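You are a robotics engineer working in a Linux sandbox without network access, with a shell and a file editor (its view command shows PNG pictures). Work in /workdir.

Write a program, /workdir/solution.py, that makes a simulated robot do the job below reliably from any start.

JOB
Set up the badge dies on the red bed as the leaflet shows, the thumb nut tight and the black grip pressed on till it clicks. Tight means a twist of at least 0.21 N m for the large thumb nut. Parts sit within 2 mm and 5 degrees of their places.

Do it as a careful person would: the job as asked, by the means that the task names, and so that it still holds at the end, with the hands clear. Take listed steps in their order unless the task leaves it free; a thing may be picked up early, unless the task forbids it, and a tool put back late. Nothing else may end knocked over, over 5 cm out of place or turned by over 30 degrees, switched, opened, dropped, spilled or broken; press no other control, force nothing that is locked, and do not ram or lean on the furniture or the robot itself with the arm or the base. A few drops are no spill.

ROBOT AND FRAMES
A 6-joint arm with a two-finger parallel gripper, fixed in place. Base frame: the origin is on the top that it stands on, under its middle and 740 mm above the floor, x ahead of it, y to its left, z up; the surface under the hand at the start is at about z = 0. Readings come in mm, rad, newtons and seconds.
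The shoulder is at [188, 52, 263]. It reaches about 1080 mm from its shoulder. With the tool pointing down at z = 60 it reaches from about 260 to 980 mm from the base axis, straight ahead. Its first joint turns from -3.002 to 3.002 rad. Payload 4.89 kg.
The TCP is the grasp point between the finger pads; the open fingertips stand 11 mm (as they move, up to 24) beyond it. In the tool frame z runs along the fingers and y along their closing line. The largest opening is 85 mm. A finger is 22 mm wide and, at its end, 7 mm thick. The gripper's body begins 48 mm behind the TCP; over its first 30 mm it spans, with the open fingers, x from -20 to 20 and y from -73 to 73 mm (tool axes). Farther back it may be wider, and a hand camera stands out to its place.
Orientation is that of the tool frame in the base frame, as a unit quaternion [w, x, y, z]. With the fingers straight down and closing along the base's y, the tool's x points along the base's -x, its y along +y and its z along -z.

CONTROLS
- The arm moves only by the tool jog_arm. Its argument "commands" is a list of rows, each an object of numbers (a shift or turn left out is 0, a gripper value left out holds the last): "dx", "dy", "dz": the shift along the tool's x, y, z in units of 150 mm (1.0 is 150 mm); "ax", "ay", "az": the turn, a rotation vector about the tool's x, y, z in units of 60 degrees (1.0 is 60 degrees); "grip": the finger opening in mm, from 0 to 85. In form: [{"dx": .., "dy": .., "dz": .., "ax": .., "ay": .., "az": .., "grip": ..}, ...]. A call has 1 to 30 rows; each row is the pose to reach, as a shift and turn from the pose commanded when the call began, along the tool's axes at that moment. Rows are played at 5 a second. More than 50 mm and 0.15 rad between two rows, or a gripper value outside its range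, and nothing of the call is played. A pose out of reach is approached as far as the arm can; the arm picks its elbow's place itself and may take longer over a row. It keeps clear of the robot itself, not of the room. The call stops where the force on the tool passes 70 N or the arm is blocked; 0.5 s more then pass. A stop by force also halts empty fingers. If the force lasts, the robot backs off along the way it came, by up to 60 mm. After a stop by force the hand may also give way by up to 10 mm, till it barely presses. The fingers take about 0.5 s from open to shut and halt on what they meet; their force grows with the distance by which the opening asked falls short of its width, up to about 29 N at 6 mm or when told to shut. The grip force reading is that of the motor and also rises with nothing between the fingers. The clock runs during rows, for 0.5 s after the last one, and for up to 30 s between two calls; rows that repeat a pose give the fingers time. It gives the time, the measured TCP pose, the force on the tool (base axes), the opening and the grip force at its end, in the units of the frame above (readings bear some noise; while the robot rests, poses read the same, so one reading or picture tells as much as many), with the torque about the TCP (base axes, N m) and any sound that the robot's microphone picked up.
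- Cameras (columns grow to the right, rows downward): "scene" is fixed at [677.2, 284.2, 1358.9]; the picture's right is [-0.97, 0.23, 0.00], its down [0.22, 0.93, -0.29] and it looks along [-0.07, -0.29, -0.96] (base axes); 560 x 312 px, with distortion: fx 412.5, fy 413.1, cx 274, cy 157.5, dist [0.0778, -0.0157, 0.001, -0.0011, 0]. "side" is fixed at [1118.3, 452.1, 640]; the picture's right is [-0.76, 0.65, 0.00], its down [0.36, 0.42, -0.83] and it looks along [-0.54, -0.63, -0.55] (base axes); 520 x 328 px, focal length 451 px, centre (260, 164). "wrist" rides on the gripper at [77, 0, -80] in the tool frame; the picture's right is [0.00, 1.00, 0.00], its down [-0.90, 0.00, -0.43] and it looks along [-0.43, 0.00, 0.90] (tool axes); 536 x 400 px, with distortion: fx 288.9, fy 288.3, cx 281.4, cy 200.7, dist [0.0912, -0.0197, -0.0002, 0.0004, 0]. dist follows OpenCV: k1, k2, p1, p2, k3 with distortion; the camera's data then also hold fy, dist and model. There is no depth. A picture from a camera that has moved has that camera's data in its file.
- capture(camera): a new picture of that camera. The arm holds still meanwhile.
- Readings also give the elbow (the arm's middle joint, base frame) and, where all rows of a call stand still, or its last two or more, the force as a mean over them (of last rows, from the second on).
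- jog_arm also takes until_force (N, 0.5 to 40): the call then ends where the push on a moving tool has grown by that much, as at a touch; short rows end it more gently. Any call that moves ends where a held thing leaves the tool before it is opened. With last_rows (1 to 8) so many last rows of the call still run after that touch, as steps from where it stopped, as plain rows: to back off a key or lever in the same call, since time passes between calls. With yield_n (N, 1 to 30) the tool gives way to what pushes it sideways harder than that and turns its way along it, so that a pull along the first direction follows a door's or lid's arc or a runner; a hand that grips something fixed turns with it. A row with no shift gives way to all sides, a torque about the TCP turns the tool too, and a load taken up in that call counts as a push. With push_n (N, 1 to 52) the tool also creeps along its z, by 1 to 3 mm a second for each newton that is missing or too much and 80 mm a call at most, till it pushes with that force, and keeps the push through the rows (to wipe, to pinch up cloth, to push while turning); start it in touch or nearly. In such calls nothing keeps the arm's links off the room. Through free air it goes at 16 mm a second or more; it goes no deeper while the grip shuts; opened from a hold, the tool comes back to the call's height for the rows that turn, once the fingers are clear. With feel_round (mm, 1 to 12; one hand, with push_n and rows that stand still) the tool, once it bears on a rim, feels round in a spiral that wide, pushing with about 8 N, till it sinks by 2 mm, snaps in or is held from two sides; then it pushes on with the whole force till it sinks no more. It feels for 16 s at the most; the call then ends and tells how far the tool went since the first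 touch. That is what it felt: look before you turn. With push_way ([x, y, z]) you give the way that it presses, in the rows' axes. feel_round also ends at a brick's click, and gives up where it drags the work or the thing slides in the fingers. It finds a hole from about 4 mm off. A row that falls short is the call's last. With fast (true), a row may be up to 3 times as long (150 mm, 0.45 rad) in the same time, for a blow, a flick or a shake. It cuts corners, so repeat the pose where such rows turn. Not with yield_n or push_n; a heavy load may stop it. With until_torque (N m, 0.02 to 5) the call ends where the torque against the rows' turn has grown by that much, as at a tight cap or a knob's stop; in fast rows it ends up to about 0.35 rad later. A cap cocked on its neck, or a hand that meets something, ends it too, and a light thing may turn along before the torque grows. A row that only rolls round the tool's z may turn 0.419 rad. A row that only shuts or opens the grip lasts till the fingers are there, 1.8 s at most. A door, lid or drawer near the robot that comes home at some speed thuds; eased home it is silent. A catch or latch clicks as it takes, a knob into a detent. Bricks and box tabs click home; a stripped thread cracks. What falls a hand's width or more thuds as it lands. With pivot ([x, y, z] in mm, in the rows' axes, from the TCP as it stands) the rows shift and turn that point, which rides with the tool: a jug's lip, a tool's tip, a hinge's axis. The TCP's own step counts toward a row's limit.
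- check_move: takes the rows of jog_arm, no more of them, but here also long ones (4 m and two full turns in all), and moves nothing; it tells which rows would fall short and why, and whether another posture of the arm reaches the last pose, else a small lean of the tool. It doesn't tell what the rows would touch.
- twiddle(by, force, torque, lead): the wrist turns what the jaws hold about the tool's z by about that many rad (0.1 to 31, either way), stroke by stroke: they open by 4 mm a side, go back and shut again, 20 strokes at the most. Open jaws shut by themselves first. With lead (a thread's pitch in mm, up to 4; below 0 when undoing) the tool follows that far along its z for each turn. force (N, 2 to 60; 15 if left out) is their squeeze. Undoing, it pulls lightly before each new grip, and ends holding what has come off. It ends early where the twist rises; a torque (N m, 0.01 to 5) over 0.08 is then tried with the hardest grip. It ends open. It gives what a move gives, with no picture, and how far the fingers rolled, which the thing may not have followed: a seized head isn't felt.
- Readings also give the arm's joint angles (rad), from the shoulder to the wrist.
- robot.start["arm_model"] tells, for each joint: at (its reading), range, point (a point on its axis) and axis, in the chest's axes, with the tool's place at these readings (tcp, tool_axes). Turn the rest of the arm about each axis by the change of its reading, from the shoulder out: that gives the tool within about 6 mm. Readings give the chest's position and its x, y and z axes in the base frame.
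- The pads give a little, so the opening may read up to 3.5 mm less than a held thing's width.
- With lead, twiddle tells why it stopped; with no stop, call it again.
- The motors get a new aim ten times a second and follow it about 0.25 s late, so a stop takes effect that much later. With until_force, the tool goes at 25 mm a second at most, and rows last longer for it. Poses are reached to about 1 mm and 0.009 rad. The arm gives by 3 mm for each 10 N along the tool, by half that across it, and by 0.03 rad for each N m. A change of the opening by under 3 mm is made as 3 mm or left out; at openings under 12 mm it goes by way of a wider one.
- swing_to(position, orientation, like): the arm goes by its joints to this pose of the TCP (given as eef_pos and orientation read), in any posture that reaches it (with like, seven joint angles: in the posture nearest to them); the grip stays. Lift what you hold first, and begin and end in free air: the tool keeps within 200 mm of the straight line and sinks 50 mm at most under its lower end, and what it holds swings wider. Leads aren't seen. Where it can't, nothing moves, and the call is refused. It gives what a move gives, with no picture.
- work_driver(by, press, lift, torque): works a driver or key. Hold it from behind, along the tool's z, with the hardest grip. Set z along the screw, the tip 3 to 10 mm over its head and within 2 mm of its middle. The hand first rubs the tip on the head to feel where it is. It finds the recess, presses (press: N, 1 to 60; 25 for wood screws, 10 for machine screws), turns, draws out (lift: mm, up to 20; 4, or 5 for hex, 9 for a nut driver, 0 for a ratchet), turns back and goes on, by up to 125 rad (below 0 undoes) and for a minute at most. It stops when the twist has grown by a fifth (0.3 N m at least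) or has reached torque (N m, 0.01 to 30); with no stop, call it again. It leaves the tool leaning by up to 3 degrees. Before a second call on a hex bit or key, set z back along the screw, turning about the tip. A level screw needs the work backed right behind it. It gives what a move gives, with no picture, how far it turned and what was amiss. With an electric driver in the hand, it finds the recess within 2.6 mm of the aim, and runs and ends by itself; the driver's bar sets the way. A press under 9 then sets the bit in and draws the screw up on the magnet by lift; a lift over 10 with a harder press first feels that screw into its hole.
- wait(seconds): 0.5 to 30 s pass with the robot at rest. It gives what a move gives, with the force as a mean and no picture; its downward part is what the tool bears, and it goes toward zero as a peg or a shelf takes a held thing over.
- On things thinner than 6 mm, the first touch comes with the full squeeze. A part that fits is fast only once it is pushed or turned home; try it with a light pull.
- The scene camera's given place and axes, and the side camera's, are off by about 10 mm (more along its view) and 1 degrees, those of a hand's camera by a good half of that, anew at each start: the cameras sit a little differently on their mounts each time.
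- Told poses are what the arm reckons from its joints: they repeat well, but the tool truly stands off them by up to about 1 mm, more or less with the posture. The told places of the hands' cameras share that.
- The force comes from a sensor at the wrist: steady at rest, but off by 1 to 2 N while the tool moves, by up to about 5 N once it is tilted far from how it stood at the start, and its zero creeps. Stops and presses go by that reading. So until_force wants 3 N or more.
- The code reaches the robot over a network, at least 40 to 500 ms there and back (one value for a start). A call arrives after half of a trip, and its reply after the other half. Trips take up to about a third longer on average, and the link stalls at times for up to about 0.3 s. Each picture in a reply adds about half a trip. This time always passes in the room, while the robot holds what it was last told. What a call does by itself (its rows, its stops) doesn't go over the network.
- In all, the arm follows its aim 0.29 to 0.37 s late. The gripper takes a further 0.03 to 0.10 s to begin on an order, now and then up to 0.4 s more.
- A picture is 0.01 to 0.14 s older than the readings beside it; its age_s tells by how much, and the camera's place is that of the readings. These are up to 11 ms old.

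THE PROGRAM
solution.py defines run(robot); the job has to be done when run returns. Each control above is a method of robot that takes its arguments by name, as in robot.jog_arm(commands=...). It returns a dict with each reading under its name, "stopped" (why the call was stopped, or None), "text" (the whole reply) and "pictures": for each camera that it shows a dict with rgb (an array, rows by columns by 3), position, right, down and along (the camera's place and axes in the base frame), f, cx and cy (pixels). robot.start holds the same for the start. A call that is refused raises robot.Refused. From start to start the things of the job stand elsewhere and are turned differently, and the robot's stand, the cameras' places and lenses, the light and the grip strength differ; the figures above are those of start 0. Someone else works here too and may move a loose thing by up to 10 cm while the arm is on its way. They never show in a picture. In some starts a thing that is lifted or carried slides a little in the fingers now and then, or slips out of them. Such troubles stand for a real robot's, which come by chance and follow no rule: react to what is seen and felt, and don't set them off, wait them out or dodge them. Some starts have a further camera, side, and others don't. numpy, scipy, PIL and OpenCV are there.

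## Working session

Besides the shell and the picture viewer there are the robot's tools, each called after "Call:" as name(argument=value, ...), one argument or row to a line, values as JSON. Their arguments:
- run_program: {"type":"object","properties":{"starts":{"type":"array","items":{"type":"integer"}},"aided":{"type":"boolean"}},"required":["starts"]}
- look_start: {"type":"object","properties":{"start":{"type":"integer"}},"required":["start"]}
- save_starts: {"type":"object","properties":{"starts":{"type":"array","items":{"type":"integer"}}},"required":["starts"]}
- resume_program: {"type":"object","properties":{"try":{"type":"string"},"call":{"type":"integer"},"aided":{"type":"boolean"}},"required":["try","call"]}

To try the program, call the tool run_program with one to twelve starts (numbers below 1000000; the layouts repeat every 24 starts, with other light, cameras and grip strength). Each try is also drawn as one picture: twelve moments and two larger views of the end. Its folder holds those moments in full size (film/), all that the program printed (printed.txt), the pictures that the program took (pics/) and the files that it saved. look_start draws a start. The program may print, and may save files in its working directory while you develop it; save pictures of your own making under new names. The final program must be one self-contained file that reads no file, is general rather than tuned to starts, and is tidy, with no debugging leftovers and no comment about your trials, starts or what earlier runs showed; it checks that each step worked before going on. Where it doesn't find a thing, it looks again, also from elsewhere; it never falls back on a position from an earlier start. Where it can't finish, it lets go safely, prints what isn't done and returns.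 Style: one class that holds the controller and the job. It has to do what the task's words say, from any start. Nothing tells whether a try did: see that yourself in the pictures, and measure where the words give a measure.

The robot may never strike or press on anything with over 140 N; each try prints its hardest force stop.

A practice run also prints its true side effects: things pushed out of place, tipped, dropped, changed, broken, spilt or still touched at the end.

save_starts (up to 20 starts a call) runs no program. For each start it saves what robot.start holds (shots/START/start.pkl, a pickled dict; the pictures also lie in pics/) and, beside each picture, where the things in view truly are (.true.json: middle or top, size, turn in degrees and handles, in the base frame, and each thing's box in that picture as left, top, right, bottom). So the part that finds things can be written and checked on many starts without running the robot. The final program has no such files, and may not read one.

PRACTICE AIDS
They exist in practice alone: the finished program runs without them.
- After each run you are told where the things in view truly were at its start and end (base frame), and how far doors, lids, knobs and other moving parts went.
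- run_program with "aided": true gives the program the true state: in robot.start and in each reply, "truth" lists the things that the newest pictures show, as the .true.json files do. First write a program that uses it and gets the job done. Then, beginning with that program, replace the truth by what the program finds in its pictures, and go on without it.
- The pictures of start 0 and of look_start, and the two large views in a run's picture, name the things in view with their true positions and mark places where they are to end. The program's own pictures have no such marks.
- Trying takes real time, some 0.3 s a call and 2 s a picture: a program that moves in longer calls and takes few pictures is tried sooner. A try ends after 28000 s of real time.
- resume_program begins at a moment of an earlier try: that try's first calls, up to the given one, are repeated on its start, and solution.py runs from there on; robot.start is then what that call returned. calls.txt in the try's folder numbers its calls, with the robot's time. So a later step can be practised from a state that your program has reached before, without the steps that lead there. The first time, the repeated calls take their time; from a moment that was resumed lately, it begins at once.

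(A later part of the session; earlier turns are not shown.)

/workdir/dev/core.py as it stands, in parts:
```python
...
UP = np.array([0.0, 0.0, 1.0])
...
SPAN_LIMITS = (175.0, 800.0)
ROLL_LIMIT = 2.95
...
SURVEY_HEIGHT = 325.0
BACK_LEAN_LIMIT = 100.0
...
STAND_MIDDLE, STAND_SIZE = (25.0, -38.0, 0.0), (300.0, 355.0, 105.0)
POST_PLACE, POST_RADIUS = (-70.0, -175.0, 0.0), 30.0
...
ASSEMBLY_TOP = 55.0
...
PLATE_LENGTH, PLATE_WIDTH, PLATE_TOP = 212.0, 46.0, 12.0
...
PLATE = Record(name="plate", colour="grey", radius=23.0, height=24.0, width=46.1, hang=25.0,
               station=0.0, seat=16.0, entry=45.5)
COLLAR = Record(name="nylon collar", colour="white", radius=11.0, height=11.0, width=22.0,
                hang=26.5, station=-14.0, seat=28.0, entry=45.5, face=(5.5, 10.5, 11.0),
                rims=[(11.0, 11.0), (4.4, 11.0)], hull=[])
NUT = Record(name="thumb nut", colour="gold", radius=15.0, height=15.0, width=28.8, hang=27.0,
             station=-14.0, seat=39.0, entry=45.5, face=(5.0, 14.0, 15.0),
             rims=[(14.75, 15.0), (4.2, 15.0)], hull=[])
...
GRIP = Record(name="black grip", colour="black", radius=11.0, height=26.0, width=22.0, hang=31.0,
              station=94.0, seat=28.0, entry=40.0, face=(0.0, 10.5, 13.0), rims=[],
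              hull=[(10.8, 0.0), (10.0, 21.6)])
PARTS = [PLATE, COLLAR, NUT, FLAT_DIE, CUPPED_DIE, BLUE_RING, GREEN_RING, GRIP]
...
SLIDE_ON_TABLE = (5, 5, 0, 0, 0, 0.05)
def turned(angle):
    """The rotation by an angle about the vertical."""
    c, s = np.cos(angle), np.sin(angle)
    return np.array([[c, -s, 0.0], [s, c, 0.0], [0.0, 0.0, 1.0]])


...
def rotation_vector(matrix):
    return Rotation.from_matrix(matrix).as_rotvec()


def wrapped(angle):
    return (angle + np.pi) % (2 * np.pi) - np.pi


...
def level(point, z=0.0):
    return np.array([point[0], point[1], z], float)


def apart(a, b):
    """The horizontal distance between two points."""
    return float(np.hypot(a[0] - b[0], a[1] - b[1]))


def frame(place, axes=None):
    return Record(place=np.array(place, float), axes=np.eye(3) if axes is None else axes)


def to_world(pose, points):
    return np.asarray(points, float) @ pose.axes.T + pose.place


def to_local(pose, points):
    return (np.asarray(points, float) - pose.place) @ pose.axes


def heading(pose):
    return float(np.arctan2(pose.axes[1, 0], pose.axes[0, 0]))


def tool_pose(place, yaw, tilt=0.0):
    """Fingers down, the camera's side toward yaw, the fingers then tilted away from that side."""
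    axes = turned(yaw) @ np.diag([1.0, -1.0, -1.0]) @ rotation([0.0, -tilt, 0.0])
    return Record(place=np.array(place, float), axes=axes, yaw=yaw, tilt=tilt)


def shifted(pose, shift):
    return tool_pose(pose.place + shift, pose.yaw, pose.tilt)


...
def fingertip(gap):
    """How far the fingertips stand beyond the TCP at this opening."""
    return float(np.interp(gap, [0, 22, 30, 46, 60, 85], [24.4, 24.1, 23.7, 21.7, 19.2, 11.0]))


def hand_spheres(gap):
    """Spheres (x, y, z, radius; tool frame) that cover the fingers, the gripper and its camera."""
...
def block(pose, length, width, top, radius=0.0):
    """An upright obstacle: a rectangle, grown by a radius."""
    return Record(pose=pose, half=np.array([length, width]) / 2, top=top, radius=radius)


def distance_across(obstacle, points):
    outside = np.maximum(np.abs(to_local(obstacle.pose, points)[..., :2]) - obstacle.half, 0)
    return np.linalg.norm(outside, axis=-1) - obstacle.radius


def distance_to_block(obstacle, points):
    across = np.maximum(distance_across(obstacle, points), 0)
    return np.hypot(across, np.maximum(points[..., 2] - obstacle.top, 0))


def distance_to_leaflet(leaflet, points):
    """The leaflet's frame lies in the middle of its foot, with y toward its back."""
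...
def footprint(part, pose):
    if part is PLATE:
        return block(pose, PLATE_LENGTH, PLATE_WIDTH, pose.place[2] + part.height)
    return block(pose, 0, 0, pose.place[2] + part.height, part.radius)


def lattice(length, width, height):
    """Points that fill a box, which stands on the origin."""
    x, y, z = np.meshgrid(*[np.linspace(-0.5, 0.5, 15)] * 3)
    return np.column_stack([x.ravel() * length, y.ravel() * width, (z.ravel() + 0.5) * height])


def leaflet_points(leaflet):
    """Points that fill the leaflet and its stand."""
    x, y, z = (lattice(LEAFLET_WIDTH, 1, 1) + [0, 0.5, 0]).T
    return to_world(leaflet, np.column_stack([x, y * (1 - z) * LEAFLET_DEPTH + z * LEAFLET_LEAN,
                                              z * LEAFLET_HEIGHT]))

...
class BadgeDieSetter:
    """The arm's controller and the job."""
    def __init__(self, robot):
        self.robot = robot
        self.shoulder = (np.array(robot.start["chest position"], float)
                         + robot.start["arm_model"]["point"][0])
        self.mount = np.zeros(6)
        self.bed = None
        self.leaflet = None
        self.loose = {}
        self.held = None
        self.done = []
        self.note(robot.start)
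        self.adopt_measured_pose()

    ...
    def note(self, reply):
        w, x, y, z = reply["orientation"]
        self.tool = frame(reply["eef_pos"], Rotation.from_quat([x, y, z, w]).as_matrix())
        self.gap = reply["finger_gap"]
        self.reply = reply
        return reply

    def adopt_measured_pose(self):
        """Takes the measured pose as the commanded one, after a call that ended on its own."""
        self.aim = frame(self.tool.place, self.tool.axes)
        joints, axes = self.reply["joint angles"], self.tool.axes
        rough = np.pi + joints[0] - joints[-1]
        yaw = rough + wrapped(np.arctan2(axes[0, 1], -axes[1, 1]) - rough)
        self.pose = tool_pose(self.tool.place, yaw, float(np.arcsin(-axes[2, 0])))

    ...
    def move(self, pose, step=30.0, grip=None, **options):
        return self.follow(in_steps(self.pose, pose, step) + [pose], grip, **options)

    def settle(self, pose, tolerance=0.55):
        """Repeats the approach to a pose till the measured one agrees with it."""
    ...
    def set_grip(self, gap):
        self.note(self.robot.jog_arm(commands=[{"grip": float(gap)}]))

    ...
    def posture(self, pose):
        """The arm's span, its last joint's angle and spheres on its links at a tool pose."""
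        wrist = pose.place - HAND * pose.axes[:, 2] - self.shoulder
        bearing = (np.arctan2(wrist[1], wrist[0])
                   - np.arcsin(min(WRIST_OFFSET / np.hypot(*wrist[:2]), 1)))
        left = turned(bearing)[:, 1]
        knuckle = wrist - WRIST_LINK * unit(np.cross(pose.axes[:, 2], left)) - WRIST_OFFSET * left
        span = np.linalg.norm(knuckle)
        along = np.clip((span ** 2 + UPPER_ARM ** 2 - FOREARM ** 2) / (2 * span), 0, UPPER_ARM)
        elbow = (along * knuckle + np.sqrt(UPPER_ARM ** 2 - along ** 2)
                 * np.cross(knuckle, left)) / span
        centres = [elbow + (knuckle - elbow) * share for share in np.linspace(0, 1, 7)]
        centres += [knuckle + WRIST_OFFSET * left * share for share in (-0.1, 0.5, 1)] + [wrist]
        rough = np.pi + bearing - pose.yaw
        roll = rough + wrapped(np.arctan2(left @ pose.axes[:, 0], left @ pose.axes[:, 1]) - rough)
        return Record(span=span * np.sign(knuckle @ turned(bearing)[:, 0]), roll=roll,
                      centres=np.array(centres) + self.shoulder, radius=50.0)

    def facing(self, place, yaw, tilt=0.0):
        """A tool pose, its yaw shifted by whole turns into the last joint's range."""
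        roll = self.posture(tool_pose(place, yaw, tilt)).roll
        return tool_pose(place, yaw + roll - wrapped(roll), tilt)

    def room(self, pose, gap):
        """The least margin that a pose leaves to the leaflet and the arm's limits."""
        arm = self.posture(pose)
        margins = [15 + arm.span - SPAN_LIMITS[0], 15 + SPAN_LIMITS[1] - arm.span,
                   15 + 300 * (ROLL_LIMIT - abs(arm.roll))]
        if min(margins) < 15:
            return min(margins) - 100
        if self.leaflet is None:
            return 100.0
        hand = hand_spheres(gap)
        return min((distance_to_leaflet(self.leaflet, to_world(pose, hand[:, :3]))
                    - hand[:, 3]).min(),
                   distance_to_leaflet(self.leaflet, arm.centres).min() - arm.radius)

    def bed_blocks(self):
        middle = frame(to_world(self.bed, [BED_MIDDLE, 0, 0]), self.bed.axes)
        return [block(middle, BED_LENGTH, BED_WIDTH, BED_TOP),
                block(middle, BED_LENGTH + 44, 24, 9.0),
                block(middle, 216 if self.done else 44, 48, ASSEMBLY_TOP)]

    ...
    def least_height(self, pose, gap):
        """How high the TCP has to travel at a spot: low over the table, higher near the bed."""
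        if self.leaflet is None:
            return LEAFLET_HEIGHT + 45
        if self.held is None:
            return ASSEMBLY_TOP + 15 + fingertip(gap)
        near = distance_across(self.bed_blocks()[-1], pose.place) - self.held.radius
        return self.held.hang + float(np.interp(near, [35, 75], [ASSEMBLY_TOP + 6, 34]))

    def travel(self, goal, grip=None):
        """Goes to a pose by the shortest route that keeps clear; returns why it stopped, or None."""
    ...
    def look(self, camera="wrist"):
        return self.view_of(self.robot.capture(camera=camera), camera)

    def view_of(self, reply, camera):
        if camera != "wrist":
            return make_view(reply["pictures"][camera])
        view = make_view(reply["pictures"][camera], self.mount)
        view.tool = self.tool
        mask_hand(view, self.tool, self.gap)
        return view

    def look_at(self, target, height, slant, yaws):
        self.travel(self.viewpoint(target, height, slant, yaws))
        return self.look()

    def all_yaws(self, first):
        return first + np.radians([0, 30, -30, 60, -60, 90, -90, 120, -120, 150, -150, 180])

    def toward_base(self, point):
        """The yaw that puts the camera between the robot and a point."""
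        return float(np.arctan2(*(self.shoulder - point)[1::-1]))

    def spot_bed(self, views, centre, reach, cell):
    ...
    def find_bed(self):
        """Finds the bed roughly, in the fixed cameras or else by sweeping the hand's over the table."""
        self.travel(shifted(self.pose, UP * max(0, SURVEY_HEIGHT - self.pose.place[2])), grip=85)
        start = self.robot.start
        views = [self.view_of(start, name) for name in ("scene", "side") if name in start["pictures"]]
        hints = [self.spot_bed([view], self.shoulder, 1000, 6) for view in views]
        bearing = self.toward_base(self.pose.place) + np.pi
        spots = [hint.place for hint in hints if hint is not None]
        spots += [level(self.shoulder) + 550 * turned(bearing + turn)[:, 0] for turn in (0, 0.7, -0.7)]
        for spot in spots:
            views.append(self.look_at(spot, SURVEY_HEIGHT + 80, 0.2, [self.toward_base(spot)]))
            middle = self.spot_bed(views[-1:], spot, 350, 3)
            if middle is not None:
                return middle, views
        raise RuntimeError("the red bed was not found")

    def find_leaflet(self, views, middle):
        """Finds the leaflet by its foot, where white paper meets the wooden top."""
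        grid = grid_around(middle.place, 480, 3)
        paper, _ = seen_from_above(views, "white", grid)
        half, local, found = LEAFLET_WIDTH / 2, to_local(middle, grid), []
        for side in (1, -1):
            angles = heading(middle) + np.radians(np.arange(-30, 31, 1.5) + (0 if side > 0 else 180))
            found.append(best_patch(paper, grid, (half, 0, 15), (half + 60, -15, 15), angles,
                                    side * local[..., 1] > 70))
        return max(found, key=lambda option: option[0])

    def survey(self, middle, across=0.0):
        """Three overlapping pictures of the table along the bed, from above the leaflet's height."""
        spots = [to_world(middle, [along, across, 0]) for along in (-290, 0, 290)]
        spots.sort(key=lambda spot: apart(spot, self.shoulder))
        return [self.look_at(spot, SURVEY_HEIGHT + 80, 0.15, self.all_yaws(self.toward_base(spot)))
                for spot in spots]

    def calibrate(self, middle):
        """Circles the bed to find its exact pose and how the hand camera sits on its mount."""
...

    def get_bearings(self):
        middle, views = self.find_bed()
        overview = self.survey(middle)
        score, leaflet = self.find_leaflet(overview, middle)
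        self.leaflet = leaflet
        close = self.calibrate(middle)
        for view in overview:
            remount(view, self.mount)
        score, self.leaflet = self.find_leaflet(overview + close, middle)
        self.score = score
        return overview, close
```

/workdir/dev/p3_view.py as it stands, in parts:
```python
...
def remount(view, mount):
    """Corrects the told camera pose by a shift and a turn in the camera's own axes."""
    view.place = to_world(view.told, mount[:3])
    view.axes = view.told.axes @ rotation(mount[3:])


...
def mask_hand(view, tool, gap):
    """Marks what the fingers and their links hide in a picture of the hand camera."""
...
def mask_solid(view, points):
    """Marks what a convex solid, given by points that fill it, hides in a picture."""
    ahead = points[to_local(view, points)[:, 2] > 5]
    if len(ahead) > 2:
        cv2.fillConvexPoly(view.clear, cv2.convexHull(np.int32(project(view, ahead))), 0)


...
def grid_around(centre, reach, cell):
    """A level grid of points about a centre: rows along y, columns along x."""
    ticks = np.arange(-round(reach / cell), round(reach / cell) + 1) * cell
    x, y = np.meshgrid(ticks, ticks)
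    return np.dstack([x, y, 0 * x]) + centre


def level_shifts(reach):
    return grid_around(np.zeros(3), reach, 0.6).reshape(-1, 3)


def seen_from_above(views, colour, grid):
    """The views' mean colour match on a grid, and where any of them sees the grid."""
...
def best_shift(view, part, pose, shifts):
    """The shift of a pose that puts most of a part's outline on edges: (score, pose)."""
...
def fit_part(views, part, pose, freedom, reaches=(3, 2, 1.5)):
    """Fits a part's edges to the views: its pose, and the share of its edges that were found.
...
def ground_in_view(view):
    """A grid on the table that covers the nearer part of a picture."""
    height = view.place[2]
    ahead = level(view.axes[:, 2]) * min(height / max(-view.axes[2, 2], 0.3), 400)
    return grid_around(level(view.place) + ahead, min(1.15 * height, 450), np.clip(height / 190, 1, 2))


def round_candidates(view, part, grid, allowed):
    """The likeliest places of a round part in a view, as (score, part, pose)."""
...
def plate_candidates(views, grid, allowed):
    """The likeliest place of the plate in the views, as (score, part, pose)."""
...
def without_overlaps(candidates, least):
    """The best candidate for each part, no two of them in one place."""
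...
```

```bash
cd /workdir/dev; python3 - <<'E'
s=open('p4_motion.py').read()
s=s.replace('''        return Record(span=span * np.sign(knuckle @ turned(bearing)[:, 0]), roll=roll,
                      centres=np.array(centres) + self.shoulder, radius=50.0)''','''        ahead = turned(bearing)[:, 0]
        return Record(span=span * np.sign(knuckle @ ahead), roll=roll, lean=-elbow @ ahead,
                      centres=np.array(centres) + self.shoulder, radius=50.0)''')
a=s.index('    def room('); b=s.index('    def bed_blocks')
s=s[:a]+'''    def room(self, pose, gap):
        """The least margin that a pose leaves to the leaflet, the stand and the arm's limits."""
        arm = self.posture(pose)
        limit = min(arm.span - SPAN_LIMITS[0], SPAN_LIMITS[1] - arm.span,
                    300 * (ROLL_LIMIT - abs(arm.roll)), BACK_LEAN_LIMIT - arm.lean)
        if limit < 0:
            return limit - 100
        hand = hand_spheres(gap)
        centres = np.vstack([to_world(pose, hand[:, :3]), arm.centres])
        radii = np.r_[hand[:, 3], np.full(len(arm.centres), arm.radius)]
        distances = [distance_to_block(block(frame(STAND_MIDDLE), *STAND_SIZE), centres),
                     np.linalg.norm((centres - POST_PLACE)[:, :2], axis=1) - POST_RADIUS]
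        if self.leaflet is not None:
            distances.append(distance_to_leaflet(self.leaflet, centres))
        return float((np.min(distances, axis=0) - radii).min())

'''+s[b:]
s=s.replace('''        near = distance_across(self.bed_blocks()[-1], pose.place) - self.held.radius
        return self.held.hang + float(np.interp(near, [35, 75], [ASSEMBLY_TOP + 6, 34]))''','''        reach = PLATE_LENGTH / 2 if self.held.part is PLATE else 40
        near = distance_across(self.bed_blocks()[-1], pose.place) - reach
        return self.held.hang + float(np.interp(near, [20, 60], [ASSEMBLY_TOP + 6, 36]))''')
s=s.replace('''        mask_hand(view, self.tool, self.gap)
        return view''','''        mask_hand(view, self.tool, self.gap)
        return view''')
a=s.index('    def get_bearings')
s=s[:a]+'''    def get_bearings(self):
        """Finds the bed, the leaflet and the parts, and calibrates the hand camera."""
        middle = self.find_bed()
        overview = self.survey(middle)
        self.find_leaflet(overview, middle)
        close = self.calibrate(middle)
        for view in overview:
            remount(view, self.mount)
        self.find_leaflet(overview + close, middle)
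        self.take_stock(overview)
        self.overview = overview + close
        along = [self.facing(level(self.bed.place, 80), heading(self.bed) + turn) for turn in (0, np.pi)]
        self.work_yaw = min(along, key=lambda pose: abs(self.posture(pose).roll)).yaw
'''
s=s.replace("                return middle, views\n","                return middle\n")
s=s.replace('''            views.append(self.look_at(spot, SURVEY_HEIGHT + 80, 0.2, [self.toward_base(spot)]))
            middle = self.spot_bed(views[-1:], spot, 350, 3)''','''            view = self.look_at(spot, SURVEY_HEIGHT + 80, 0.2, self.all_yaws(self.toward_base(spot)))
            middle = self.spot_bed([view], spot, 350, 3)''')
s=s.replace('''        return max(found, key=lambda option: option[0])
''','''        score, foot = max(found, key=lambda option: option[0])
        if score < 0.3:
            raise RuntimeError("the leaflet was not found")
        self.leaflet = frame(level(to_world(foot, [0, -5, 0])), foot.axes)
''')
s=s.replace('''        self.loose = {}
''','''        self.overview = []
        self.work_yaw = 0.0
        self.loose = {}
        self.fitted = {}
''').replace('''        self.done = []
''','').replace("216 if self.done else 44","216 if self.fitted else 44")
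open('p4_motion.py','w').write(s)
E
cat > p5_job.py <<'E'

    # Finding the loose parts

    def take_stock(self, views):
        """Notes where the views show loose parts; returns the parts that were seen."""
        wanted = [part for part in PARTS if part.name not in self.fitted
                  and not (self.held and self.held.part is part)]
        bed, _, assembly = self.bed_blocks()
        candidates, masked = [], []
        for view in views:
            view = Record(**{**vars(view), "clear": view.clear.copy()})
            mask_solid(view, leaflet_points(self.leaflet))
            mask_solid(view, lattice(*STAND_SIZE) + STAND_MIDDLE)
            if self.fitted:
                mask_solid(view, to_world(assembly.pose, lattice(*2 * assembly.half, assembly.top)))
            grid = ground_in_view(view)
            allowed = ((distance_across(bed, grid) > 0)
                       & (abs(to_local(bed.pose, grid)[..., :2]) < WORK_AREA).all(2))
            for part in wanted:
                candidates += (plate_candidates([view], grid, allowed) if part is PLATE
                               else round_candidates(view, part, grid, allowed))
        seen = without_overlaps(candidates, 0.4)
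        self.loose.update({part.name: pose for _, part, pose in seen})
        log('   stock', [(p.name, round(s, 2)) for s, p, _ in seen])  #D
        return [part for _, part, _ in seen]

    def search(self, part):
        """Looks for a part where it was last, then over ever more of the table."""
        last = self.loose.pop(part.name, None)
        middle = self.bed_blocks()[0].pose
        spots = [] if last is None else [(level(last.place), 300, 0.0), (level(last.place), 300, 2.0)]
        spots += [(to_world(middle, [along, across, 0]), SURVEY_HEIGHT + 80, turn)
                  for across, turn in ((0, 1.0), (170, -1.0), (-170, -1.0))
                  for along in (-330, 0, 330)]
        for spot, height, turn in spots:
            view = self.look_at(spot, height, 0.15, self.all_yaws(self.toward_base(spot) + turn))
            if part in self.take_stock([view]):
                return
        raise RuntimeError(f"the {part.name} was not found")

    # Picking up

    def obstacles(self, without):
        return self.bed_blocks() + [footprint(part, self.loose[part.name]) for part in PARTS
                                    if part is not without and part.name in self.loose]

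    def grasp_at(self, part, pose, yaw, tilt):
        """The tool pose that has a part between the ends of the pads."""
        tip = fingertip(part.width)
        pinch = pose.place + UP * (part.hang - tip + 5 * np.cos(tilt) + 11 * abs(np.sin(tilt)))
        return self.facing(pinch - (tip - 5) * tool_pose(UP, yaw, tilt).axes[:, 2], yaw, tilt)

    def plan_grasp(self, part, pose, liked):
        """The best grasp of a part and its opening: upright if it can be, and clear of all else."""
        obstacles, options = self.obstacles(part), []
        yaws = (heading(pose) + np.array([0, np.pi]) if part is PLATE
                else liked + np.radians(np.arange(0, 360, 15)))
        for tilt in (0.0, -0.15, 0.15, -0.3, 0.3, -0.45, 0.45, -0.6, 0.6):
            for yaw in yaws:
                grasp = self.grasp_at(part, pose, yaw, tilt)
                for spare in (15, 8):
                    hand = hand_spheres(part.width + spare)
                    centres = to_world(grasp, hand[:, :3])
                    clear = min((distance_to_block(obstacle, centres) - hand[:, 3]).min()
                                for obstacle in obstacles)
                    room = min(self.room(shifted(grasp, UP * rise), part.width + spare)
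                               for rise in (0, 70))
                    cost = (max(0, 12 - clear) / 4 + 3 * max(0, 4 - clear) + max(0, 30 - room) / 10
                            + 2 * max(0, 10 - room) + 6 * (tilt != 0) + 10 * abs(tilt) + (spare < 15)
                            + 3 * max(0, abs(self.posture(grasp).roll) - 2.4)
                            + 0.4 * abs(wrapped(yaw - liked)))
                    options.append((cost, grasp, part.width + spare))
            if min(option[0] for option in options) < 6:
                break
        cost, grasp, opening = min(options, key=lambda option: option[0])
        log('   grasp', round(cost, 1), 'tilt', grasp.tilt, 'opening', opening)  #D
        if cost > 60:
            raise RuntimeError(f"the {part.name} cannot be reached safely")
        return grasp, opening

    def look_from_above(self, part, place, yaw):
        height, slant = (215, 0.38) if part is PLATE else (165, 0.05)
        return self.look_at(place, place[2] + height, slant, self.all_yaws(yaw))

    def hover_over(self, part):
        """Brings the open hand over a loose part; returns the part's pose and its grasp."""
        for _ in range(8):
            if part.name not in self.loose:
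                self.search(part)
            rough = self.loose[part.name]
            grasp, _ = self.plan_grasp(part, rough, self.work_yaw)
            above = self.look_from_above(part, rough.place, grasp.yaw)
            if part not in self.take_stock([above]):
                self.search(part)
                continue
            pose = self.loose[part.name]
            if apart(pose.place, rough.place) > 30:
                continue
            grasp, opening = self.plan_grasp(part, pose, grasp.yaw)
            self.travel(shifted(grasp, UP * HOVER), grip=opening)
            close = self.look()
            if part is not PLATE:
                pose = frame(pose.place, turned(grasp.yaw))
            _, again = best_shift(close, part, pose, level_shifts(3))
            _, share = fit_part([close], part, again, SLIDE_ON_TABLE)
            pose, both = fit_part([above, close], part, pose, SLIDE_AND_RISE)
            log('   hover share', round(share, 2), round(both, 2), pose.place.round(1), truth(part))  #D
            if min(share, both) > 0.5:
                self.loose[part.name] = frame(level(pose.place), pose.axes)
                yaw = grasp.yaw + wrapped(2 * (heading(pose) - grasp.yaw)) / 2 * (part is PLATE)
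                return pose, self.grasp_at(part, self.loose[part.name], yaw, grasp.tilt)
        raise RuntimeError(f"the {part.name} could not be measured")

    def pick_up(self, part):
        """Takes a loose part and notes how it sits in the fingers; False if that failed."""
        pose, grasp = self.hover_over(part)
        opening = self.gap
        self.move(shifted(grasp, UP * HOVER))
        if not self.move(grasp, step=8, until_force=12):
            self.settle(grasp)
            self.set_grip(0)
            view = self.look()
            centred = pose.place - to_local(self.tool, pose.place)[1] * self.tool.axes[:, 1]
            pose, share = fit_part([view], part, frame(centred, pose.axes), SLIDE_ON_TABLE)
            log('   gripped', self.gap, round(share, 2), to_local(self.tool, pose.place).round(2))  #D
            if abs(self.gap - part.width) < 2 and share > 0.4:
                self.held = Record(part=part, seat=relative(self.tool, pose), hang=self.tool.place[2],
                                   seen=relative(self.tool, fit_part([view], part, pose, IN_FINGERS)[0]))
                del self.loose[part.name]
                return True
            self.set_grip(opening)
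        self.move(shifted(self.pose, UP * HOVER))
        return False

    def check_hold(self):
        """How the held part has moved in the fingers: (shift, pitch), or None if it is gone."""
        part = self.held.part
        view = self.look()
        before = absolute(self.tool, self.held.seen)
        now, share = fit_part([view], part, before, IN_FINGERS)
        change = relative(before, now)
        log('   hold', self.gap, round(share, 2), change.place.round(2), np.degrees(rotation_vector(change.axes)).round(1), truth(part), self.tool.place)  #D
        return change

    def pose_for(self, place, yaw):
        """The tool pose that stands the held part upright on a place, its x axis toward yaw."""
        seat = self.held.seat
        axes = turned(yaw) @ seat.axes.T
        pose = self.facing(place, np.arctan2(axes[0, 1], -axes[1, 1]), float(np.arcsin(-axes[2, 0])))
        return tool_pose(level(place - pose.axes @ seat.place, place[2] + self.held.hang), pose.yaw, pose.tilt)

    def let_go(self, rise):
        self.set_grip(self.held.part.width + 14)
        self.held = None
        self.move(shifted(self.pose, UP * rise), step=15)

    def free_spot(self, part):
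        """A clear place on the table near the bed, where a part can be taken upright."""
        bed = self.bed_blocks()[0]
        grid = grid_around(bed.pose.place, 450, 10)
        bare, _ = seen_from_above(self.overview, "wood", grid)
        shape = [np.zeros(3)] if part is not PLATE else [x * self.bed.axes[:, 0] for x in np.linspace(-90, 90, 7)]
        bare = cv2.blur(bare, (9, 9))
        clear = np.min([distance_across(obstacle, grid + shift) for shift in shape
                        for obstacle in self.obstacles(part)], axis=0) - part.radius
        leaflet = np.min([distance_to_leaflet(self.leaflet, (grid + shift).reshape(-1, 3)) for shift in shape], axis=0).reshape(clear.shape)
        reach = np.linalg.norm((grid - self.shoulder)[..., :2], axis=2)
        cost = (distance_across(bed, grid) + 10 * np.maximum(0, 45 - clear) + 5 * np.maximum(0, 110 - leaflet)
                + 5 * np.maximum(0, abs(reach - 590) - 200) + 1000 * np.maximum(0, 0.8 - bare)
                + 0.2 * np.linalg.norm(grid - level(self.pose.place), axis=2))
        return grid.reshape(-1, 3)[cost.argmin()]

    def set_down(self):
        """Stands the held part on a free spot of the table."""
        part = self.held.part
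        spot = self.free_spot(part)
        poses = [self.pose_for(spot, self.work_yaw + turn) for turn in (0, np.pi)]
        pose = max(poses, key=lambda pose: min(self.room(pose, self.gap), 30) - abs(self.posture(pose).roll))
        self.travel(shifted(pose, UP * 34))
        self.move(shifted(pose, -UP * 4), step=5, until_force=7)
        log('   set down', spot.round(), round(self.tool.place[2] - self.held.hang, 1))  #D
        self.loose[part.name] = frame(spot, absolute(self.tool, self.held.seat).axes)
        self.loose[part.name].axes = turned(heading(self.loose[part.name]))
        self.let_go(HOVER)

    # Fitting

    def target(self, part):
        """Where a part's foot is to sit."""
        if part in (PLATE, COLLAR, NUT):
            place = to_world(self.bed, [part.station - NUT.station, 0, 0])
        else:
            place = to_world(self.fitted[PLATE.name], [part.station, 0, 0])
        return frame(level(place, part.seat), self.bed.axes if part is PLATE else turned(self.work_yaw))

    def inspect(self, part):
        """Measures a fitted part from two places: its pose and the share of its edges found."""
        target = self.target(part)
        self.travel(self.facing(level(target.place, ASSEMBLY_TOP + 22), self.work_yaw), grip=85)
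        views = [self.look(), self.look_from_above(part, target.place, self.work_yaw)]
        pose, share = fit_part(views, part, target, ANY_WAY)
        change = relative(target, pose)
        log('   inspect', part.name, round(share, 2), change.place.round(2), np.degrees(rotation_vector(change.axes)).round(1), truth(part))  #D
        return pose, share

    def foot_height(self):
        return self.tool.place[2] - self.held.hang

    def insert(self, part):
        target = self.target(part)
        home = self.pose_for(target.place, heading(target))
        over = shifted(home, UP * (part.entry - part.seat + 5))
        self.travel(over)
        self.settle(over)
        self.check_hold()
        stop = self.move(shifted(home, -UP * 5), step=4, until_force=8)
        log('   touch', round(self.foot_height() - part.seat, 1), self.reply['contact_force'], (self.tool.place - home.place).round(1))  #D
        if part is NUT:
            for _ in range(4):
                reply = self.note(self.robot.twiddle(by=31, force=15, torque=0.3, lead=1.25))
                log('   twiddle', reply['stopped'], round(self.foot_height() - part.seat, 1))  #D
                if 'twist' in (reply['stopped'] or ''):
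                    break
            self.adopt_measured_pose()
        if part is GRIP:
            stop = self.move(shifted(home, -UP * 10), step=2, until_force=25)
            log('   press', round(self.foot_height() - part.seat, 1), self.reply['contact_force'])  #D
        self.let_go(ASSEMBLY_TOP + 30 - self.pose.place[2] if self.pose.place[2] < 80 else 5)

    def fit(self, part):
        log(part.name)  #D
        for _ in range(5):
            if not self.pick_up(part):
                continue
            if abs(self.pose.tilt) > 0.05:
                self.set_down()
                continue
            self.insert(part)
            self.fitted[part.name], _ = self.inspect(part)
            if part is NUT:
                self.fitted[PLATE.name], _ = self.inspect(PLATE)
            return
        raise RuntimeError(f"the {part.name} could not be fitted")

    def run(self):
        self.get_bearings()
        for part in PARTS:
            self.fit(part)
        self.travel(shifted(self.pose, UP * 40))


def run(robot):
    BadgeDieSetter(robot).run()
E
cat >> p1_head.py <<'E'
SLIDE_AND_RISE = (5, 5, 3, 0, 0, 0.05)
IN_FINGERS = (5, 2, 5, 0, 0.2, 0)
ANY_WAY = (5, 5, 5, 0.2, 0.2, 0.05)

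WORK_AREA = (560.0, 380.0)
HOVER = 32.0
E
python3 - <<'E'
s=open('/workdir/dev/p2_geom.py').read()
s=s.replace('''def heading(pose)''','''def relative(base, pose):
    return frame(to_local(base, pose.place), base.axes.T @ pose.axes)


def absolute(base, pose):
    return frame(to_world(base, pose.place), base.axes @ pose.axes)


def heading(pose)''')
open('/workdir/dev/p2_geom.py','w').write(s)
E
cat > dbg.py <<'E'


import pickle, time as _time, builtins
_log=open('log.txt','w')
TN={'plate':'die plate','nylon collar':'nylon collar','thumb nut':'large thumb nut','flat die':'flat die','cupped die':'cupped die','blue ring':'blue die ring','green ring':'green die ring','black grip':'plate grip'}
def log(*a): builtins.print(*a,file=_log,flush=True)
np.set_printoptions(suppress=True,legacy='1.25') if int(np.__version__[0])>=2 else np.set_printoptions(suppress=True)
SPY=None
def truth(part):
    t=SPY.truth.get(TN[part.name])
    return '' if not t else 'T'+str([int(c) for c in t['centre']])+f" y{t['yaw']:.0f} t{t['tilt']}"
class Spy:
    def __init__(s, robot, save=True):
        s.r=robot; s.start=robot.start; s.Refused=robot.Refused; s.n=0; s.calls=0; s.truth={}; s.job=None; s.save=save; s.tag=''
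        s.take(robot.start)
    def take(s,o):
        for t in o.get('truth') or []: s.truth[t['name']]=t
    def __getattr__(s,k):
        f=getattr(s.r,k)
        def g(**kw):
            o=f(**kw); s.calls+=1
            if k=='capture':
                s.take(o); s.n+=1
                if s.save:
                    import inspect
                    st=inspect.stack()[1:9]; chain=[f.function for f in st]
                    part=next((f.frame.f_locals['part'].name for f in st if 'part' in f.frame.f_locals),'')
                    j=s.job; state={a:b for a,b in vars(j).items() if a not in('robot','overview','reply')}
                    pickle.dump(dict(reply=o,camera=kw['camera'],chain=chain,tag=part,call=s.calls,**state),open(f'v{s.calls:03d}.pkl','wb'))
                    if s.n==10: pickle.dump(j.overview,open('overview.pk','wb')) if False else None
            elif k!='check_move':
                heard=[l for l in o['text'].split('\n') if l.startswith('heard')]
                if heard or (o.get('stopped') and 'until_force' not in kw and k!='twiddle') or 'left the' in (o.get('stopped') or ''): log(f'   [{s.calls}] {k}',heard,o.get('stopped'),o['eef_pos'],o['finger_gap'])
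            return o
        return g
def run(robot):
    global SPY
    SPY=Spy(robot); j=BadgeDieSetter(SPY); SPY.job=j
    try: j.run()
    finally: log('calls',SPY.calls,'pictures',SPY.n,'cpu',round(_time.process_time()),'time',j.reply['time'])
E
cat > build.sh <<'E'
#!/bin/bash
cd /workdir/dev
cat p1_head.py p2_geom.py p3_view.py p4_motion.py p5_job.py > all.py
grep -v '#D$' all.py > core.py
if [ "$1" = final ]; then cp core.py ../solution.py; else cat all.py dbg.py $1 > ../solution.py; fi
python3 -c "import ast;ast.parse(open('/workdir/solution.py').read())"
E
chmod +x build.sh; ./build.sh; python3 -c "import numpy; print(numpy.__version__)"
```

```text
2.3.5
```

Call:
run_program(
  starts=[0],
  aided=true,
)

```text
start 0: the program ran to its end; ended at 490 s after 182 calls; force stops 1, the hardest at 70 N; side effects: none; picture: runs/013_start0/film.png
truly, at the start (base frame, mm): die plate middle [503.0, -287.0, 12.0], turned 19.0 degrees; nylon collar middle [701.0, -260.0, 6.0], turned 95.0 degrees; flat die middle [337.0, -214.0, 13.0], turned 134.0 degrees; blue die ring middle [745.0, -93.0, 8.0], turned -92.0 degrees; cupped die middle [832.0, -364.0, 13.0], turned -19.0 degrees; green die ring middle [571.0, -66.0, 8.0], turned 117.0 degrees; large thumb nut middle [836.0, -31.0, 8.0], turned -16.0 degrees; plate grip middle [431.0, -69.0, 13.0], turned 178.0 degrees; leaflet middle [547.0, -479.0, 133.0], turned -177.0 degrees; bead tube middle [12.0, -390.0, 37.0], turned 162.0 degrees
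truly, at the end (base frame, mm): die plate middle [567.0, -159.0, 28.0], turned 179.0 degrees; nylon collar middle [581.0, -159.0, 34.0], turned 108.0 degrees; flat die middle [382.0, -170.0, 13.0], turned 63.0 degrees; blue die ring middle [645.0, -161.0, 36.0], turned -87.0 degrees; cupped die middle [517.0, -158.0, 41.0], turned -15.0 degrees; green die ring middle [517.0, -158.0, 42.0], turned 83.0 degrees; large thumb nut middle [581.0, -159.0, 47.0], turned -54.0 degrees; plate grip middle [473.0, -159.0, 42.0], turned -171.0 degrees; leaflet middle [547.0, -479.0, 133.0], turned -177.0 degrees
```

```bash
cd /workdir; cat runs/013_start0/log.txt
```

```text
   stock [('plate', 1.85), ('green ring', 0.95), ('nylon collar', 0.93), ('cupped die', 0.9), ('blue ring', 0.89), ('thumb nut', 0.83), ('flat die', 0.82), ('black grip', 0.43)]
plate
   grasp 0.1 tilt 0.0 opening 61.1
   stock [('plate', 1.8), ('nylon collar', 0.94)]
   grasp 0.0 tilt 0.0 opening 61.1
   hover share 0.98 0.98 [ 502.4 -287.     0.9] T[503, -287, 12] y19 t0
   gripped 46.1 1.01 [-0.02 -0.06 24.23]
   hold 46.1 0.64 [ 6.49  0.25 -5.75] [-0.   0.2 -0. ] T[566, -159, 56] y179 t0 [ 566.3 -159.5   75. ]
   touch 5.8 [0.2, -0.1, -1.3] [ 0.7 -0.2  5.8]
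   inspect plate 0.97 [-0.29  0.4   1.08] [ 0.3 -0.1  0.2] T[567, -159, 28] y179 t0
nylon collar
   grasp 0.0 tilt 0.0 opening 37.0
   stock [('nylon collar', 0.99)]
   grasp 0.0 tilt 0.0 opening 37.0
   hover share 0.94 0.94 [ 700.7 -260.     1. ] T[701, -260, 6] y95 t0
   gripped 22.0 0.92 [ 0.38 -0.12 25.31]
   hold 22.0 0.88 [ 2.79 -0.07  2.9 ] [-0. -7. -0.] T[581, -159, 56] y108 t0 [ 581.5 -159.4   76.9]
   touch -0.2 [0.2, 0.2, 2.1] [ 0.2  0.2 -0.2]
   inspect nylon collar 0.74 [-0.68 -0.13  0.27] [ 0.9  0.  -0. ] T[581, -159, 34] y108 t0
thumb nut
   grasp 0.0 tilt 0.0 opening 43.8
   stock [('thumb nut', 0.97)]
   grasp 0.0 tilt 0.0 opening 43.8
   hover share 1.0 0.96 [835.7 -31.9   1. ] T[836, -31, 8] y-16 t0
   gripped 28.8 1.0 [ 0.09 -0.1  25.49]
   hold 28.8 1.02 [ 0.28 -0.09  0.09] [ 0.  -0.8  0. ] T[581, -160, 58] y-15 t0 [ 580.6 -160.    77.3]
   touch 6.6 [0.3, 0.0, 1.4] [ 0.1 -0.   6.6]
   twiddle None 1.9
   twiddle the twist at the wrist rose to the torque asked for -1.5
   inspect thumb nut 0.95 [-0.34  0.32  0.61] [ 0.9 -0.2 -6.6] T[581, -159, 47] y-54 t0
   inspect plate 0.89 [-0.49  0.4   0.85] [-0.1 -0.2  0.2] T[567, -159, 28] y179 t0
flat die
   grasp 0.0 tilt 0.0 opening 49.5
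   stock [('flat die', 0.92)]
   grasp 0.0 tilt 0.0 opening 49.5
   hover share 1.0 0.99 [ 337.  -214.7    0.7] T[337, -214, 13] y134 t0
   gripped 34.4 1.0 [-0.32  0.1  30.1 ]
   [87] jog_arm [] stopped in row 9: the held thing left the tool; the commanded pose is now the measured one [417.2, -200.3, 92.0] 0.0
   [88] jog_arm [] stopped in row 9: the force on the tool passed its limit at 70 N (the readings are from after the stop); the commanded pose is now the measured one [604.8, -167.6, 77.9] 0.0
   hold 0.0 0.06 [ 0.2  -0.22 -1.08] [0. 1. 0.] T[382, -170, 13] y63 t0 [ 644.4 -160.8   73.7]
   touch 2.3 [-0.1, 0.3, 1.6] [-0.5 -0.1  2.3]
   inspect flat die 0.16 [-1.44 -0.13 -2.31] [-4.6 -0.8  0.1] T[382, -170, 13] y63 t0
cupped die
   grasp 0.5 tilt 0.0 opening 49.5
   stock [('cupped die', 0.75)]
   grasp 0.5 tilt 0.0 opening 49.5
   hover share 0.66 0.77 [ 832.1 -364.2    0.9] T[832, -364, 13] y-19 t0
   gripped 34.7 0.83 [ 0.64 -0.27 30.04]
   hold 34.7 0.84 [-0.17  0.08 -0.18] [-0.   0.6  0. ] T[518, -159, 56] y-15 t0 [ 518.2 -159.1   73.9]
   touch 0.0 [0.0, -0.3, -1.3] [0.3 0.1 0. ]
   inspect cupped die 0.82 [-0.24 -0.44  0.78] [ 0.8 -0.2  0.5] T[517, -158, 41] y-15 t0
blue ring
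   grasp 0.0 tilt 0.0 opening 63.1
   stock [('blue ring', 0.97)]
   grasp 0.0 tilt 0.0 opening 63.1
   hover share 0.95 0.97 [745.6 -93.7   0.6] T[745, -93, 8] y-92 t0
   gripped 48.1 0.77 [ 0.02  0.46 24.69]
   hold 48.1 0.78 [0.04 0.32 0.21] [0.  0.4 0. ] T[645, -161, 67] y-87 t0 [ 645.4 -161.5   83.8]
   touch -4.1 [-0.1, 0.2, 2.3] [ 0.3 -0.4 -4.1]
   inspect blue ring 0.83 [-0.58  0.8  -4.04] [-1.2  0.8 -1.3] T[645, -161, 36] y-87 t0
green ring
   grasp 0.3 tilt 0.0 opening 63.1
   stock [('green ring', 0.99)]
   grasp 0.1 tilt 0.0 opening 63.1
   hover share 1.0 1.0 [571.6 -66.4   0.8] T[571, -66, 8] y117 t0
   gripped 48.1 0.78 [-0.21 -0.5  24.61]
   hold 48.1 0.74 [-1.05 -0.94 -1.43] [-0.   1.6  0. ] T[517, -158, 67] y83 t0 [ 517.3 -158.7   84.7]
   touch 1.9 [0.5, -0.2, 1.9] [0.1 0.1 1.9]
   inspect green ring 0.83 [ 0.03 -0.53  2.73] [-0.6 -0.4  0. ] T[517, -158, 42] y83 t0
black grip
   grasp 0.0 tilt 0.0 opening 37.0
   stock [('black grip', 0.63)]
   grasp 0.0 tilt 0.0 opening 37.0
   hover share 0.92 0.88 [431.4 -69.9   0.9] T[431, -69, 13] y178 t0
   gripped 22.0 0.85 [-0.    0.09 30.  ]
   hold 22.0 1.12 [ 0.51 -0.3   0.93] [-0.  1.  0.] T[472, -159, 58] y-171 t0 [ 473.5 -159.    76. ]
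   touch 1.1 [1.0, 0.3, 0.7] [0.7 0.2 1.1]
   press 1.0 [-1.1, 1.3, 4.7]
   inspect black grip 0.53 [1.36 0.64 0.61] [ 2.6 -6.  -0. ] T[473, -159, 42] y-171 t0
calls 182 pictures 59 cpu 13 time 490.2
```

View /workdir/runs/013_start0/film.png

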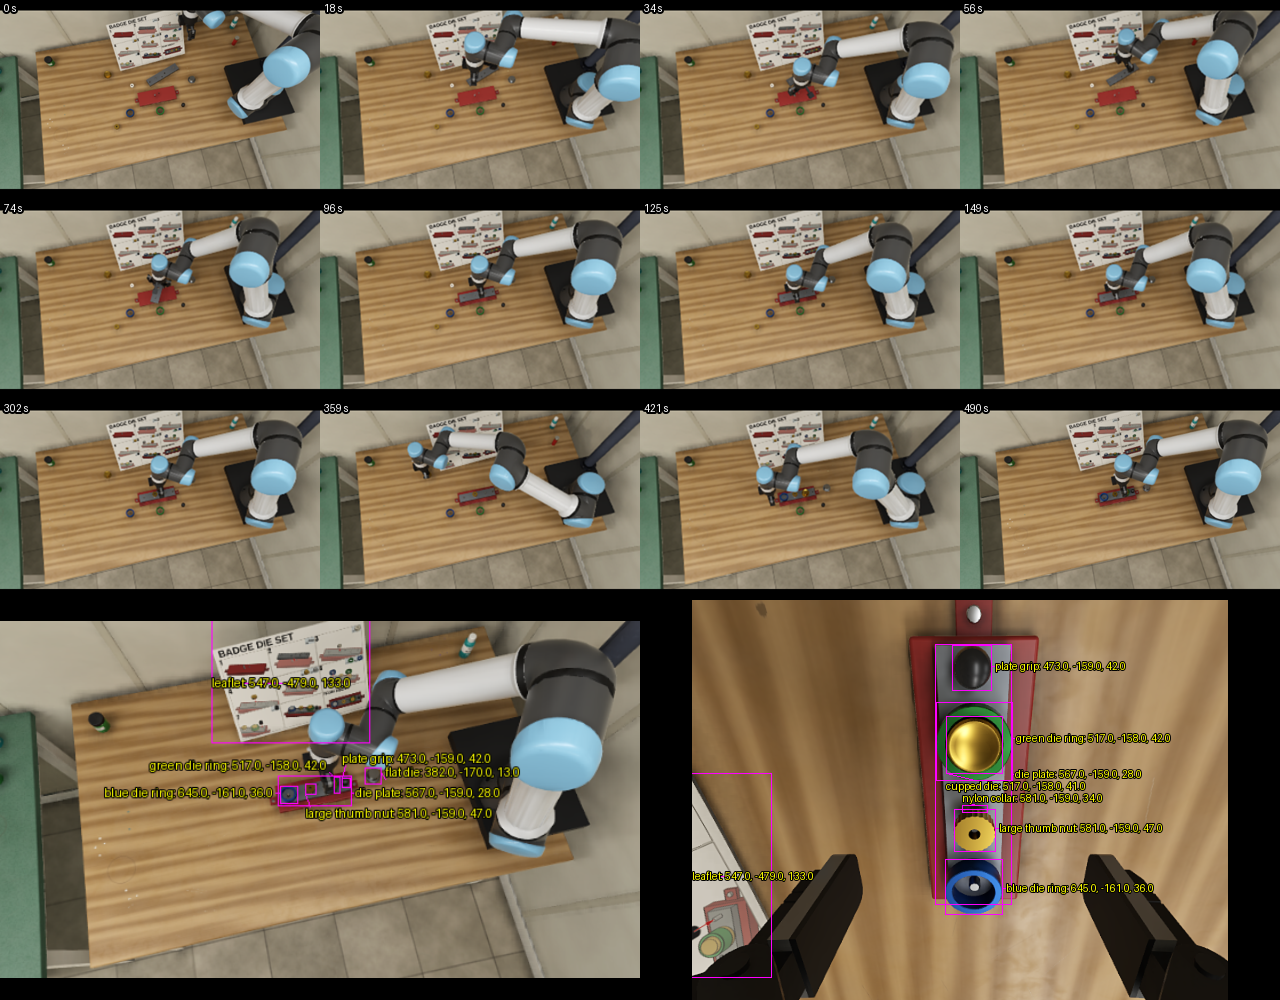

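```bash
cd /workdir; sed -n '84,90p;140,182p' runs/013_start0/calls.txt | cut -c1-220; ls runs/009_start0; tail -30 runs/009_start0/printed.txt | cut -c1-260
```

```text
84 314.2 s jog_arm
85 316.4 s jog_arm
86 316.9 s capture
87 319.9 s jog_arm
88 322.6 s jog_arm
89 324.2 s jog_arm
90 325.8 s jog_arm
140 415.3 s jog_arm
141 417.6 s jog_arm
142 418.1 s capture
143 420.9 s jog_arm
144 421.4 s capture
145 424.9 s jog_arm
146 425.3 s capture
147 428.5 s jog_arm
148 428.9 s capture
149 430.7 s jog_arm
150 433.2 s jog_arm
151 435.4 s jog_arm
152 435.9 s capture
153 439.7 s jog_arm
154 440.1 s capture
155 443.1 s jog_arm
156 444.6 s jog_arm
157 446.3 s jog_arm
158 448.6 s jog_arm
159 449.0 s capture
160 451.8 s jog_arm
161 452.3 s capture
162 455.6 s jog_arm
163 456.0 s capture
164 458.8 s jog_arm
165 459.2 s capture
166 461.0 s jog_arm
167 463.6 s jog_arm
168 465.1 s jog_arm
169 466.6 s jog_arm
170 468.3 s jog_arm
171 468.7 s capture
172 472.5 s jog_arm
173 472.9 s capture
174 475.5 s jog_arm
175 477.8 s jog_arm
176 479.3 s jog_arm
177 481.0 s jog_arm
178 484.0 s jog_arm
179 484.4 s capture
180 487.2 s jog_arm
181 487.6 s capture
182 490.2 s jog_arm
b_above.pkl
b_done.pkl
b_open.pkl
b_over.pkl
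b_shut.pkl
c_above.pkl
c_done.pkl
c_open.pkl
c_over.pkl
c_shut.pkl
calls.txt
f_above.pkl
f_done.pkl
f_open.pkl
f_over.pkl
f_shut.pkl
film
film.png
g_above.pkl
g_done.pkl
g_open.pkl
g_over.pkl
g_shut.pkl
k_above.pkl
k_open.pkl
k_over.pkl
k_shut.pkl
my_b_above.png
my_b_done.png
my_b_open.png
my_b_over.png
my_b_shut.png
my_c_above.png
my_c_done.png
my_c_open.png
my_c_over.png
my_c_shut.png
my_f_above.png
my_f_done.png
my_f_open.png
my_f_over.png
my_f_shut.png
my_g_above.png
my_g_done.png
my_g_open.png
my_g_over.png
my_g_shut.png
my_k_above.png
my_k_open.png
my_k_over.png
my_k_shut.png
my_n_above.png
my_n_done.png
my_n_open.png
my_n_over.png
my_n_shut.png
my_u_above.png
my_u_done.png
my_u_open.png
my_u_over.png
my_u_shut.png
n_above.pkl
n_done.pkl
n_open.pkl
n_over.pkl
n_shut.pkl
pics
printed.txt
solution.py
u_above.pkl
u_done.pkl
u_open.pkl
u_over.pkl
u_shut.pkl
  err [ 0.4 -0.2  0.2] 0
grip 325.0 [744.5, -92.8, 25.0] F [-0.3, 0.5, 1.1] T [-0.04, -0.06, 0.02] gap 48.1 28.6 []
lift 327.7 [744.7, -92.7, 89.7] F [0.3, 0.4, 0.0] T [-0.04, 0.03, -0.02] gap 48.1 29.1 []
  err [ 0.1 -0.4  0.3] 0
touch 333.8 [646.8, -160.5, 71.9] F [-0.7, 0.4, 3.0] T [-0.05, -0.13, 0.03] gap 48.1 29.0 ['stopped in row 6: the force on the tool changed by as much a']
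    [([648.0, -160.0, 56.0], -92.0, 16, [41.0, 70.0])]
grip 335.9 [646.8, -160.5, 71.9] F [-0.4, 0.2, 2.1] T [-0.02, -0.08, 0.03] gap 59.9 0.0 []
    [([648.0, -160.0, 56.0], -92.0, 16, [41.0, 70.0])]
--- green die ring
    [([571.0, -66.0, 8.0], 117.0, 0, [0.0, 16.0])]
    [([571.0, -66.0, 8.0], 117.0, 0, [0.0, 16.0])]
    [([571.0, -66.0, 8.0], 117.0, 0, [0.0, 16.0])]
  err [ 0.5 -0.3  0.1] 0
grip 350.4 [570.5, -65.7, 25.0] F [0.1, 0.5, 0.9] T [-0.06, -0.02, 0.02] gap 48.1 28.7 []
lift 353.2 [570.9, -66.1, 90.2] F [0.2, 0.2, -0.1] T [-0.02, 0.01, -0.02] gap 48.1 28.8 []
  err [-0.2  0.1 -0.7] 3
touch 364.4 [515.0, -157.9, 58.8] F [0.1, -0.6, 2.1] T [0.04, -0.06, 0.04] gap 48.1 28.6 ['stopped in row 8: the force on the tool changed by as much a']
    [([516.0, -158.0, 42.0], 116.0, 0, [34.0, 50.0])]
grip 366.5 [515.0, -157.8, 58.7] F [-0.2, 0.1, 1.6] T [-0.01, -0.02, 0.03] gap 59.9 0.1 []
    [([516.0, -158.0, 42.0], 116.0, 0, [34.0, 50.0])]
--- plate grip
    [([431.0, -69.0, 13.0], 178.0, 0, [0.0, 26.0])]
    [([431.0, -69.0, 13.0], 178.0, 0, [0.0, 26.0])]
    [([431.0, -69.0, 13.0], 178.0, 0, [0.0, 26.0])]
  err [-0.4  0.4  0.3] 1
grip 381.9 [431.4, -69.4, 30.8] F [0.2, 0.9, 1.1] T [-0.11, 0.03, 0.01] gap 22.0 29.2 []
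lift 384.7 [431.4, -69.4, 96.2] F [-0.3, -0.2, -0.1] T [0.05, -0.06, -0.01] gap 22.0 28.8 []
  err [-0.2 -0.2  0.4] 0
touch 391.5 [473.2, -157.7, 58.8] F [4.9, -0.4, -2.3] T [-0.03, 0.11, 0.01] gap 22.0 28.9 ['heard: snap', 'stopped in row 8: the force on the tool changed by as much a']
    [([473.0, -157.0, 41.0], 178.0, 0, [28.0, 54.0])]
```

```bash
cd /workdir/dev; cat > x1.py <<'E'
def run(robot):
    global SPY
    SPY=Spy(robot,False); j=BadgeDieSetter(SPY); SPY.job=j
    def say(t):
        o=j.reply; log(t,o['time'],o['eef_pos'],o['contact_force'],o['finger_gap'],[l for l in o['text'].split('\n') if l.split(':')[0] not in('time','eef_pos','orientation','contact_force','ft_torque','finger_gap','grasp_force','joint angles','elbow','chest position','chest axes')])
    say('start')
    o=robot.check_move(commands=[dict(dz=-0.5)]); log({k:v for k,v in o.items()})
    o=robot.check_move(commands=[dict(dz=-0.5),dict(dz=-0.5,dx=-5),dict(dz=-.5,dx=2.8)]); log({k:v for k,v in o.items()})
    for f in (10,15,20,25,30,40,50):
        j.note(SPY.jog_arm(commands=[{}]*8,push_n=f)); say(f)
        if 'heard' in j.reply['text']: break
E
./build.sh x1.py
```

```text
(no output)
```

Call:
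resume_program(
  try="runs/013_start0",
  call=175,
  aided=true,
)

```text
start 0: the program ran to its end; ended at 492 s after 7 calls; force stops 1, the hardest at 70 N; side effects: die grip is still touched; picture: runs/014_start0/film.png
truly, at the start (base frame, mm): die plate middle [503.0, -287.0, 12.0], turned 19.0 degrees; nylon collar middle [701.0, -260.0, 6.0], turned 95.0 degrees; flat die middle [337.0, -214.0, 13.0], turned 134.0 degrees; blue die ring middle [745.0, -93.0, 8.0], turned -92.0 degrees; cupped die middle [832.0, -364.0, 13.0], turned -19.0 degrees; green die ring middle [571.0, -66.0, 8.0], turned 117.0 degrees; large thumb nut middle [836.0, -31.0, 8.0], turned -16.0 degrees; plate grip middle [431.0, -69.0, 13.0], turned 178.0 degrees; leaflet middle [547.0, -479.0, 133.0], turned -177.0 degrees; bead tube middle [12.0, -390.0, 37.0], turned 162.0 degrees
truly, at the end (base frame, mm): die plate middle [567.0, -159.0, 28.0], turned 179.0 degrees; nylon collar middle [581.0, -159.0, 34.0], turned 108.0 degrees; flat die middle [382.0, -170.0, 13.0], turned 63.0 degrees; blue die ring middle [645.0, -161.0, 36.0], turned -87.0 degrees; cupped die middle [517.0, -158.0, 41.0], turned -15.0 degrees; green die ring middle [517.0, -158.0, 42.0], turned 83.0 degrees; large thumb nut middle [581.0, -159.0, 47.0], turned -54.0 degrees; plate grip middle [473.0, -158.0, 41.0], turned -171.0 degrees; leaflet middle [547.0, -479.0, 133.0], turned -177.0 degrees
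```

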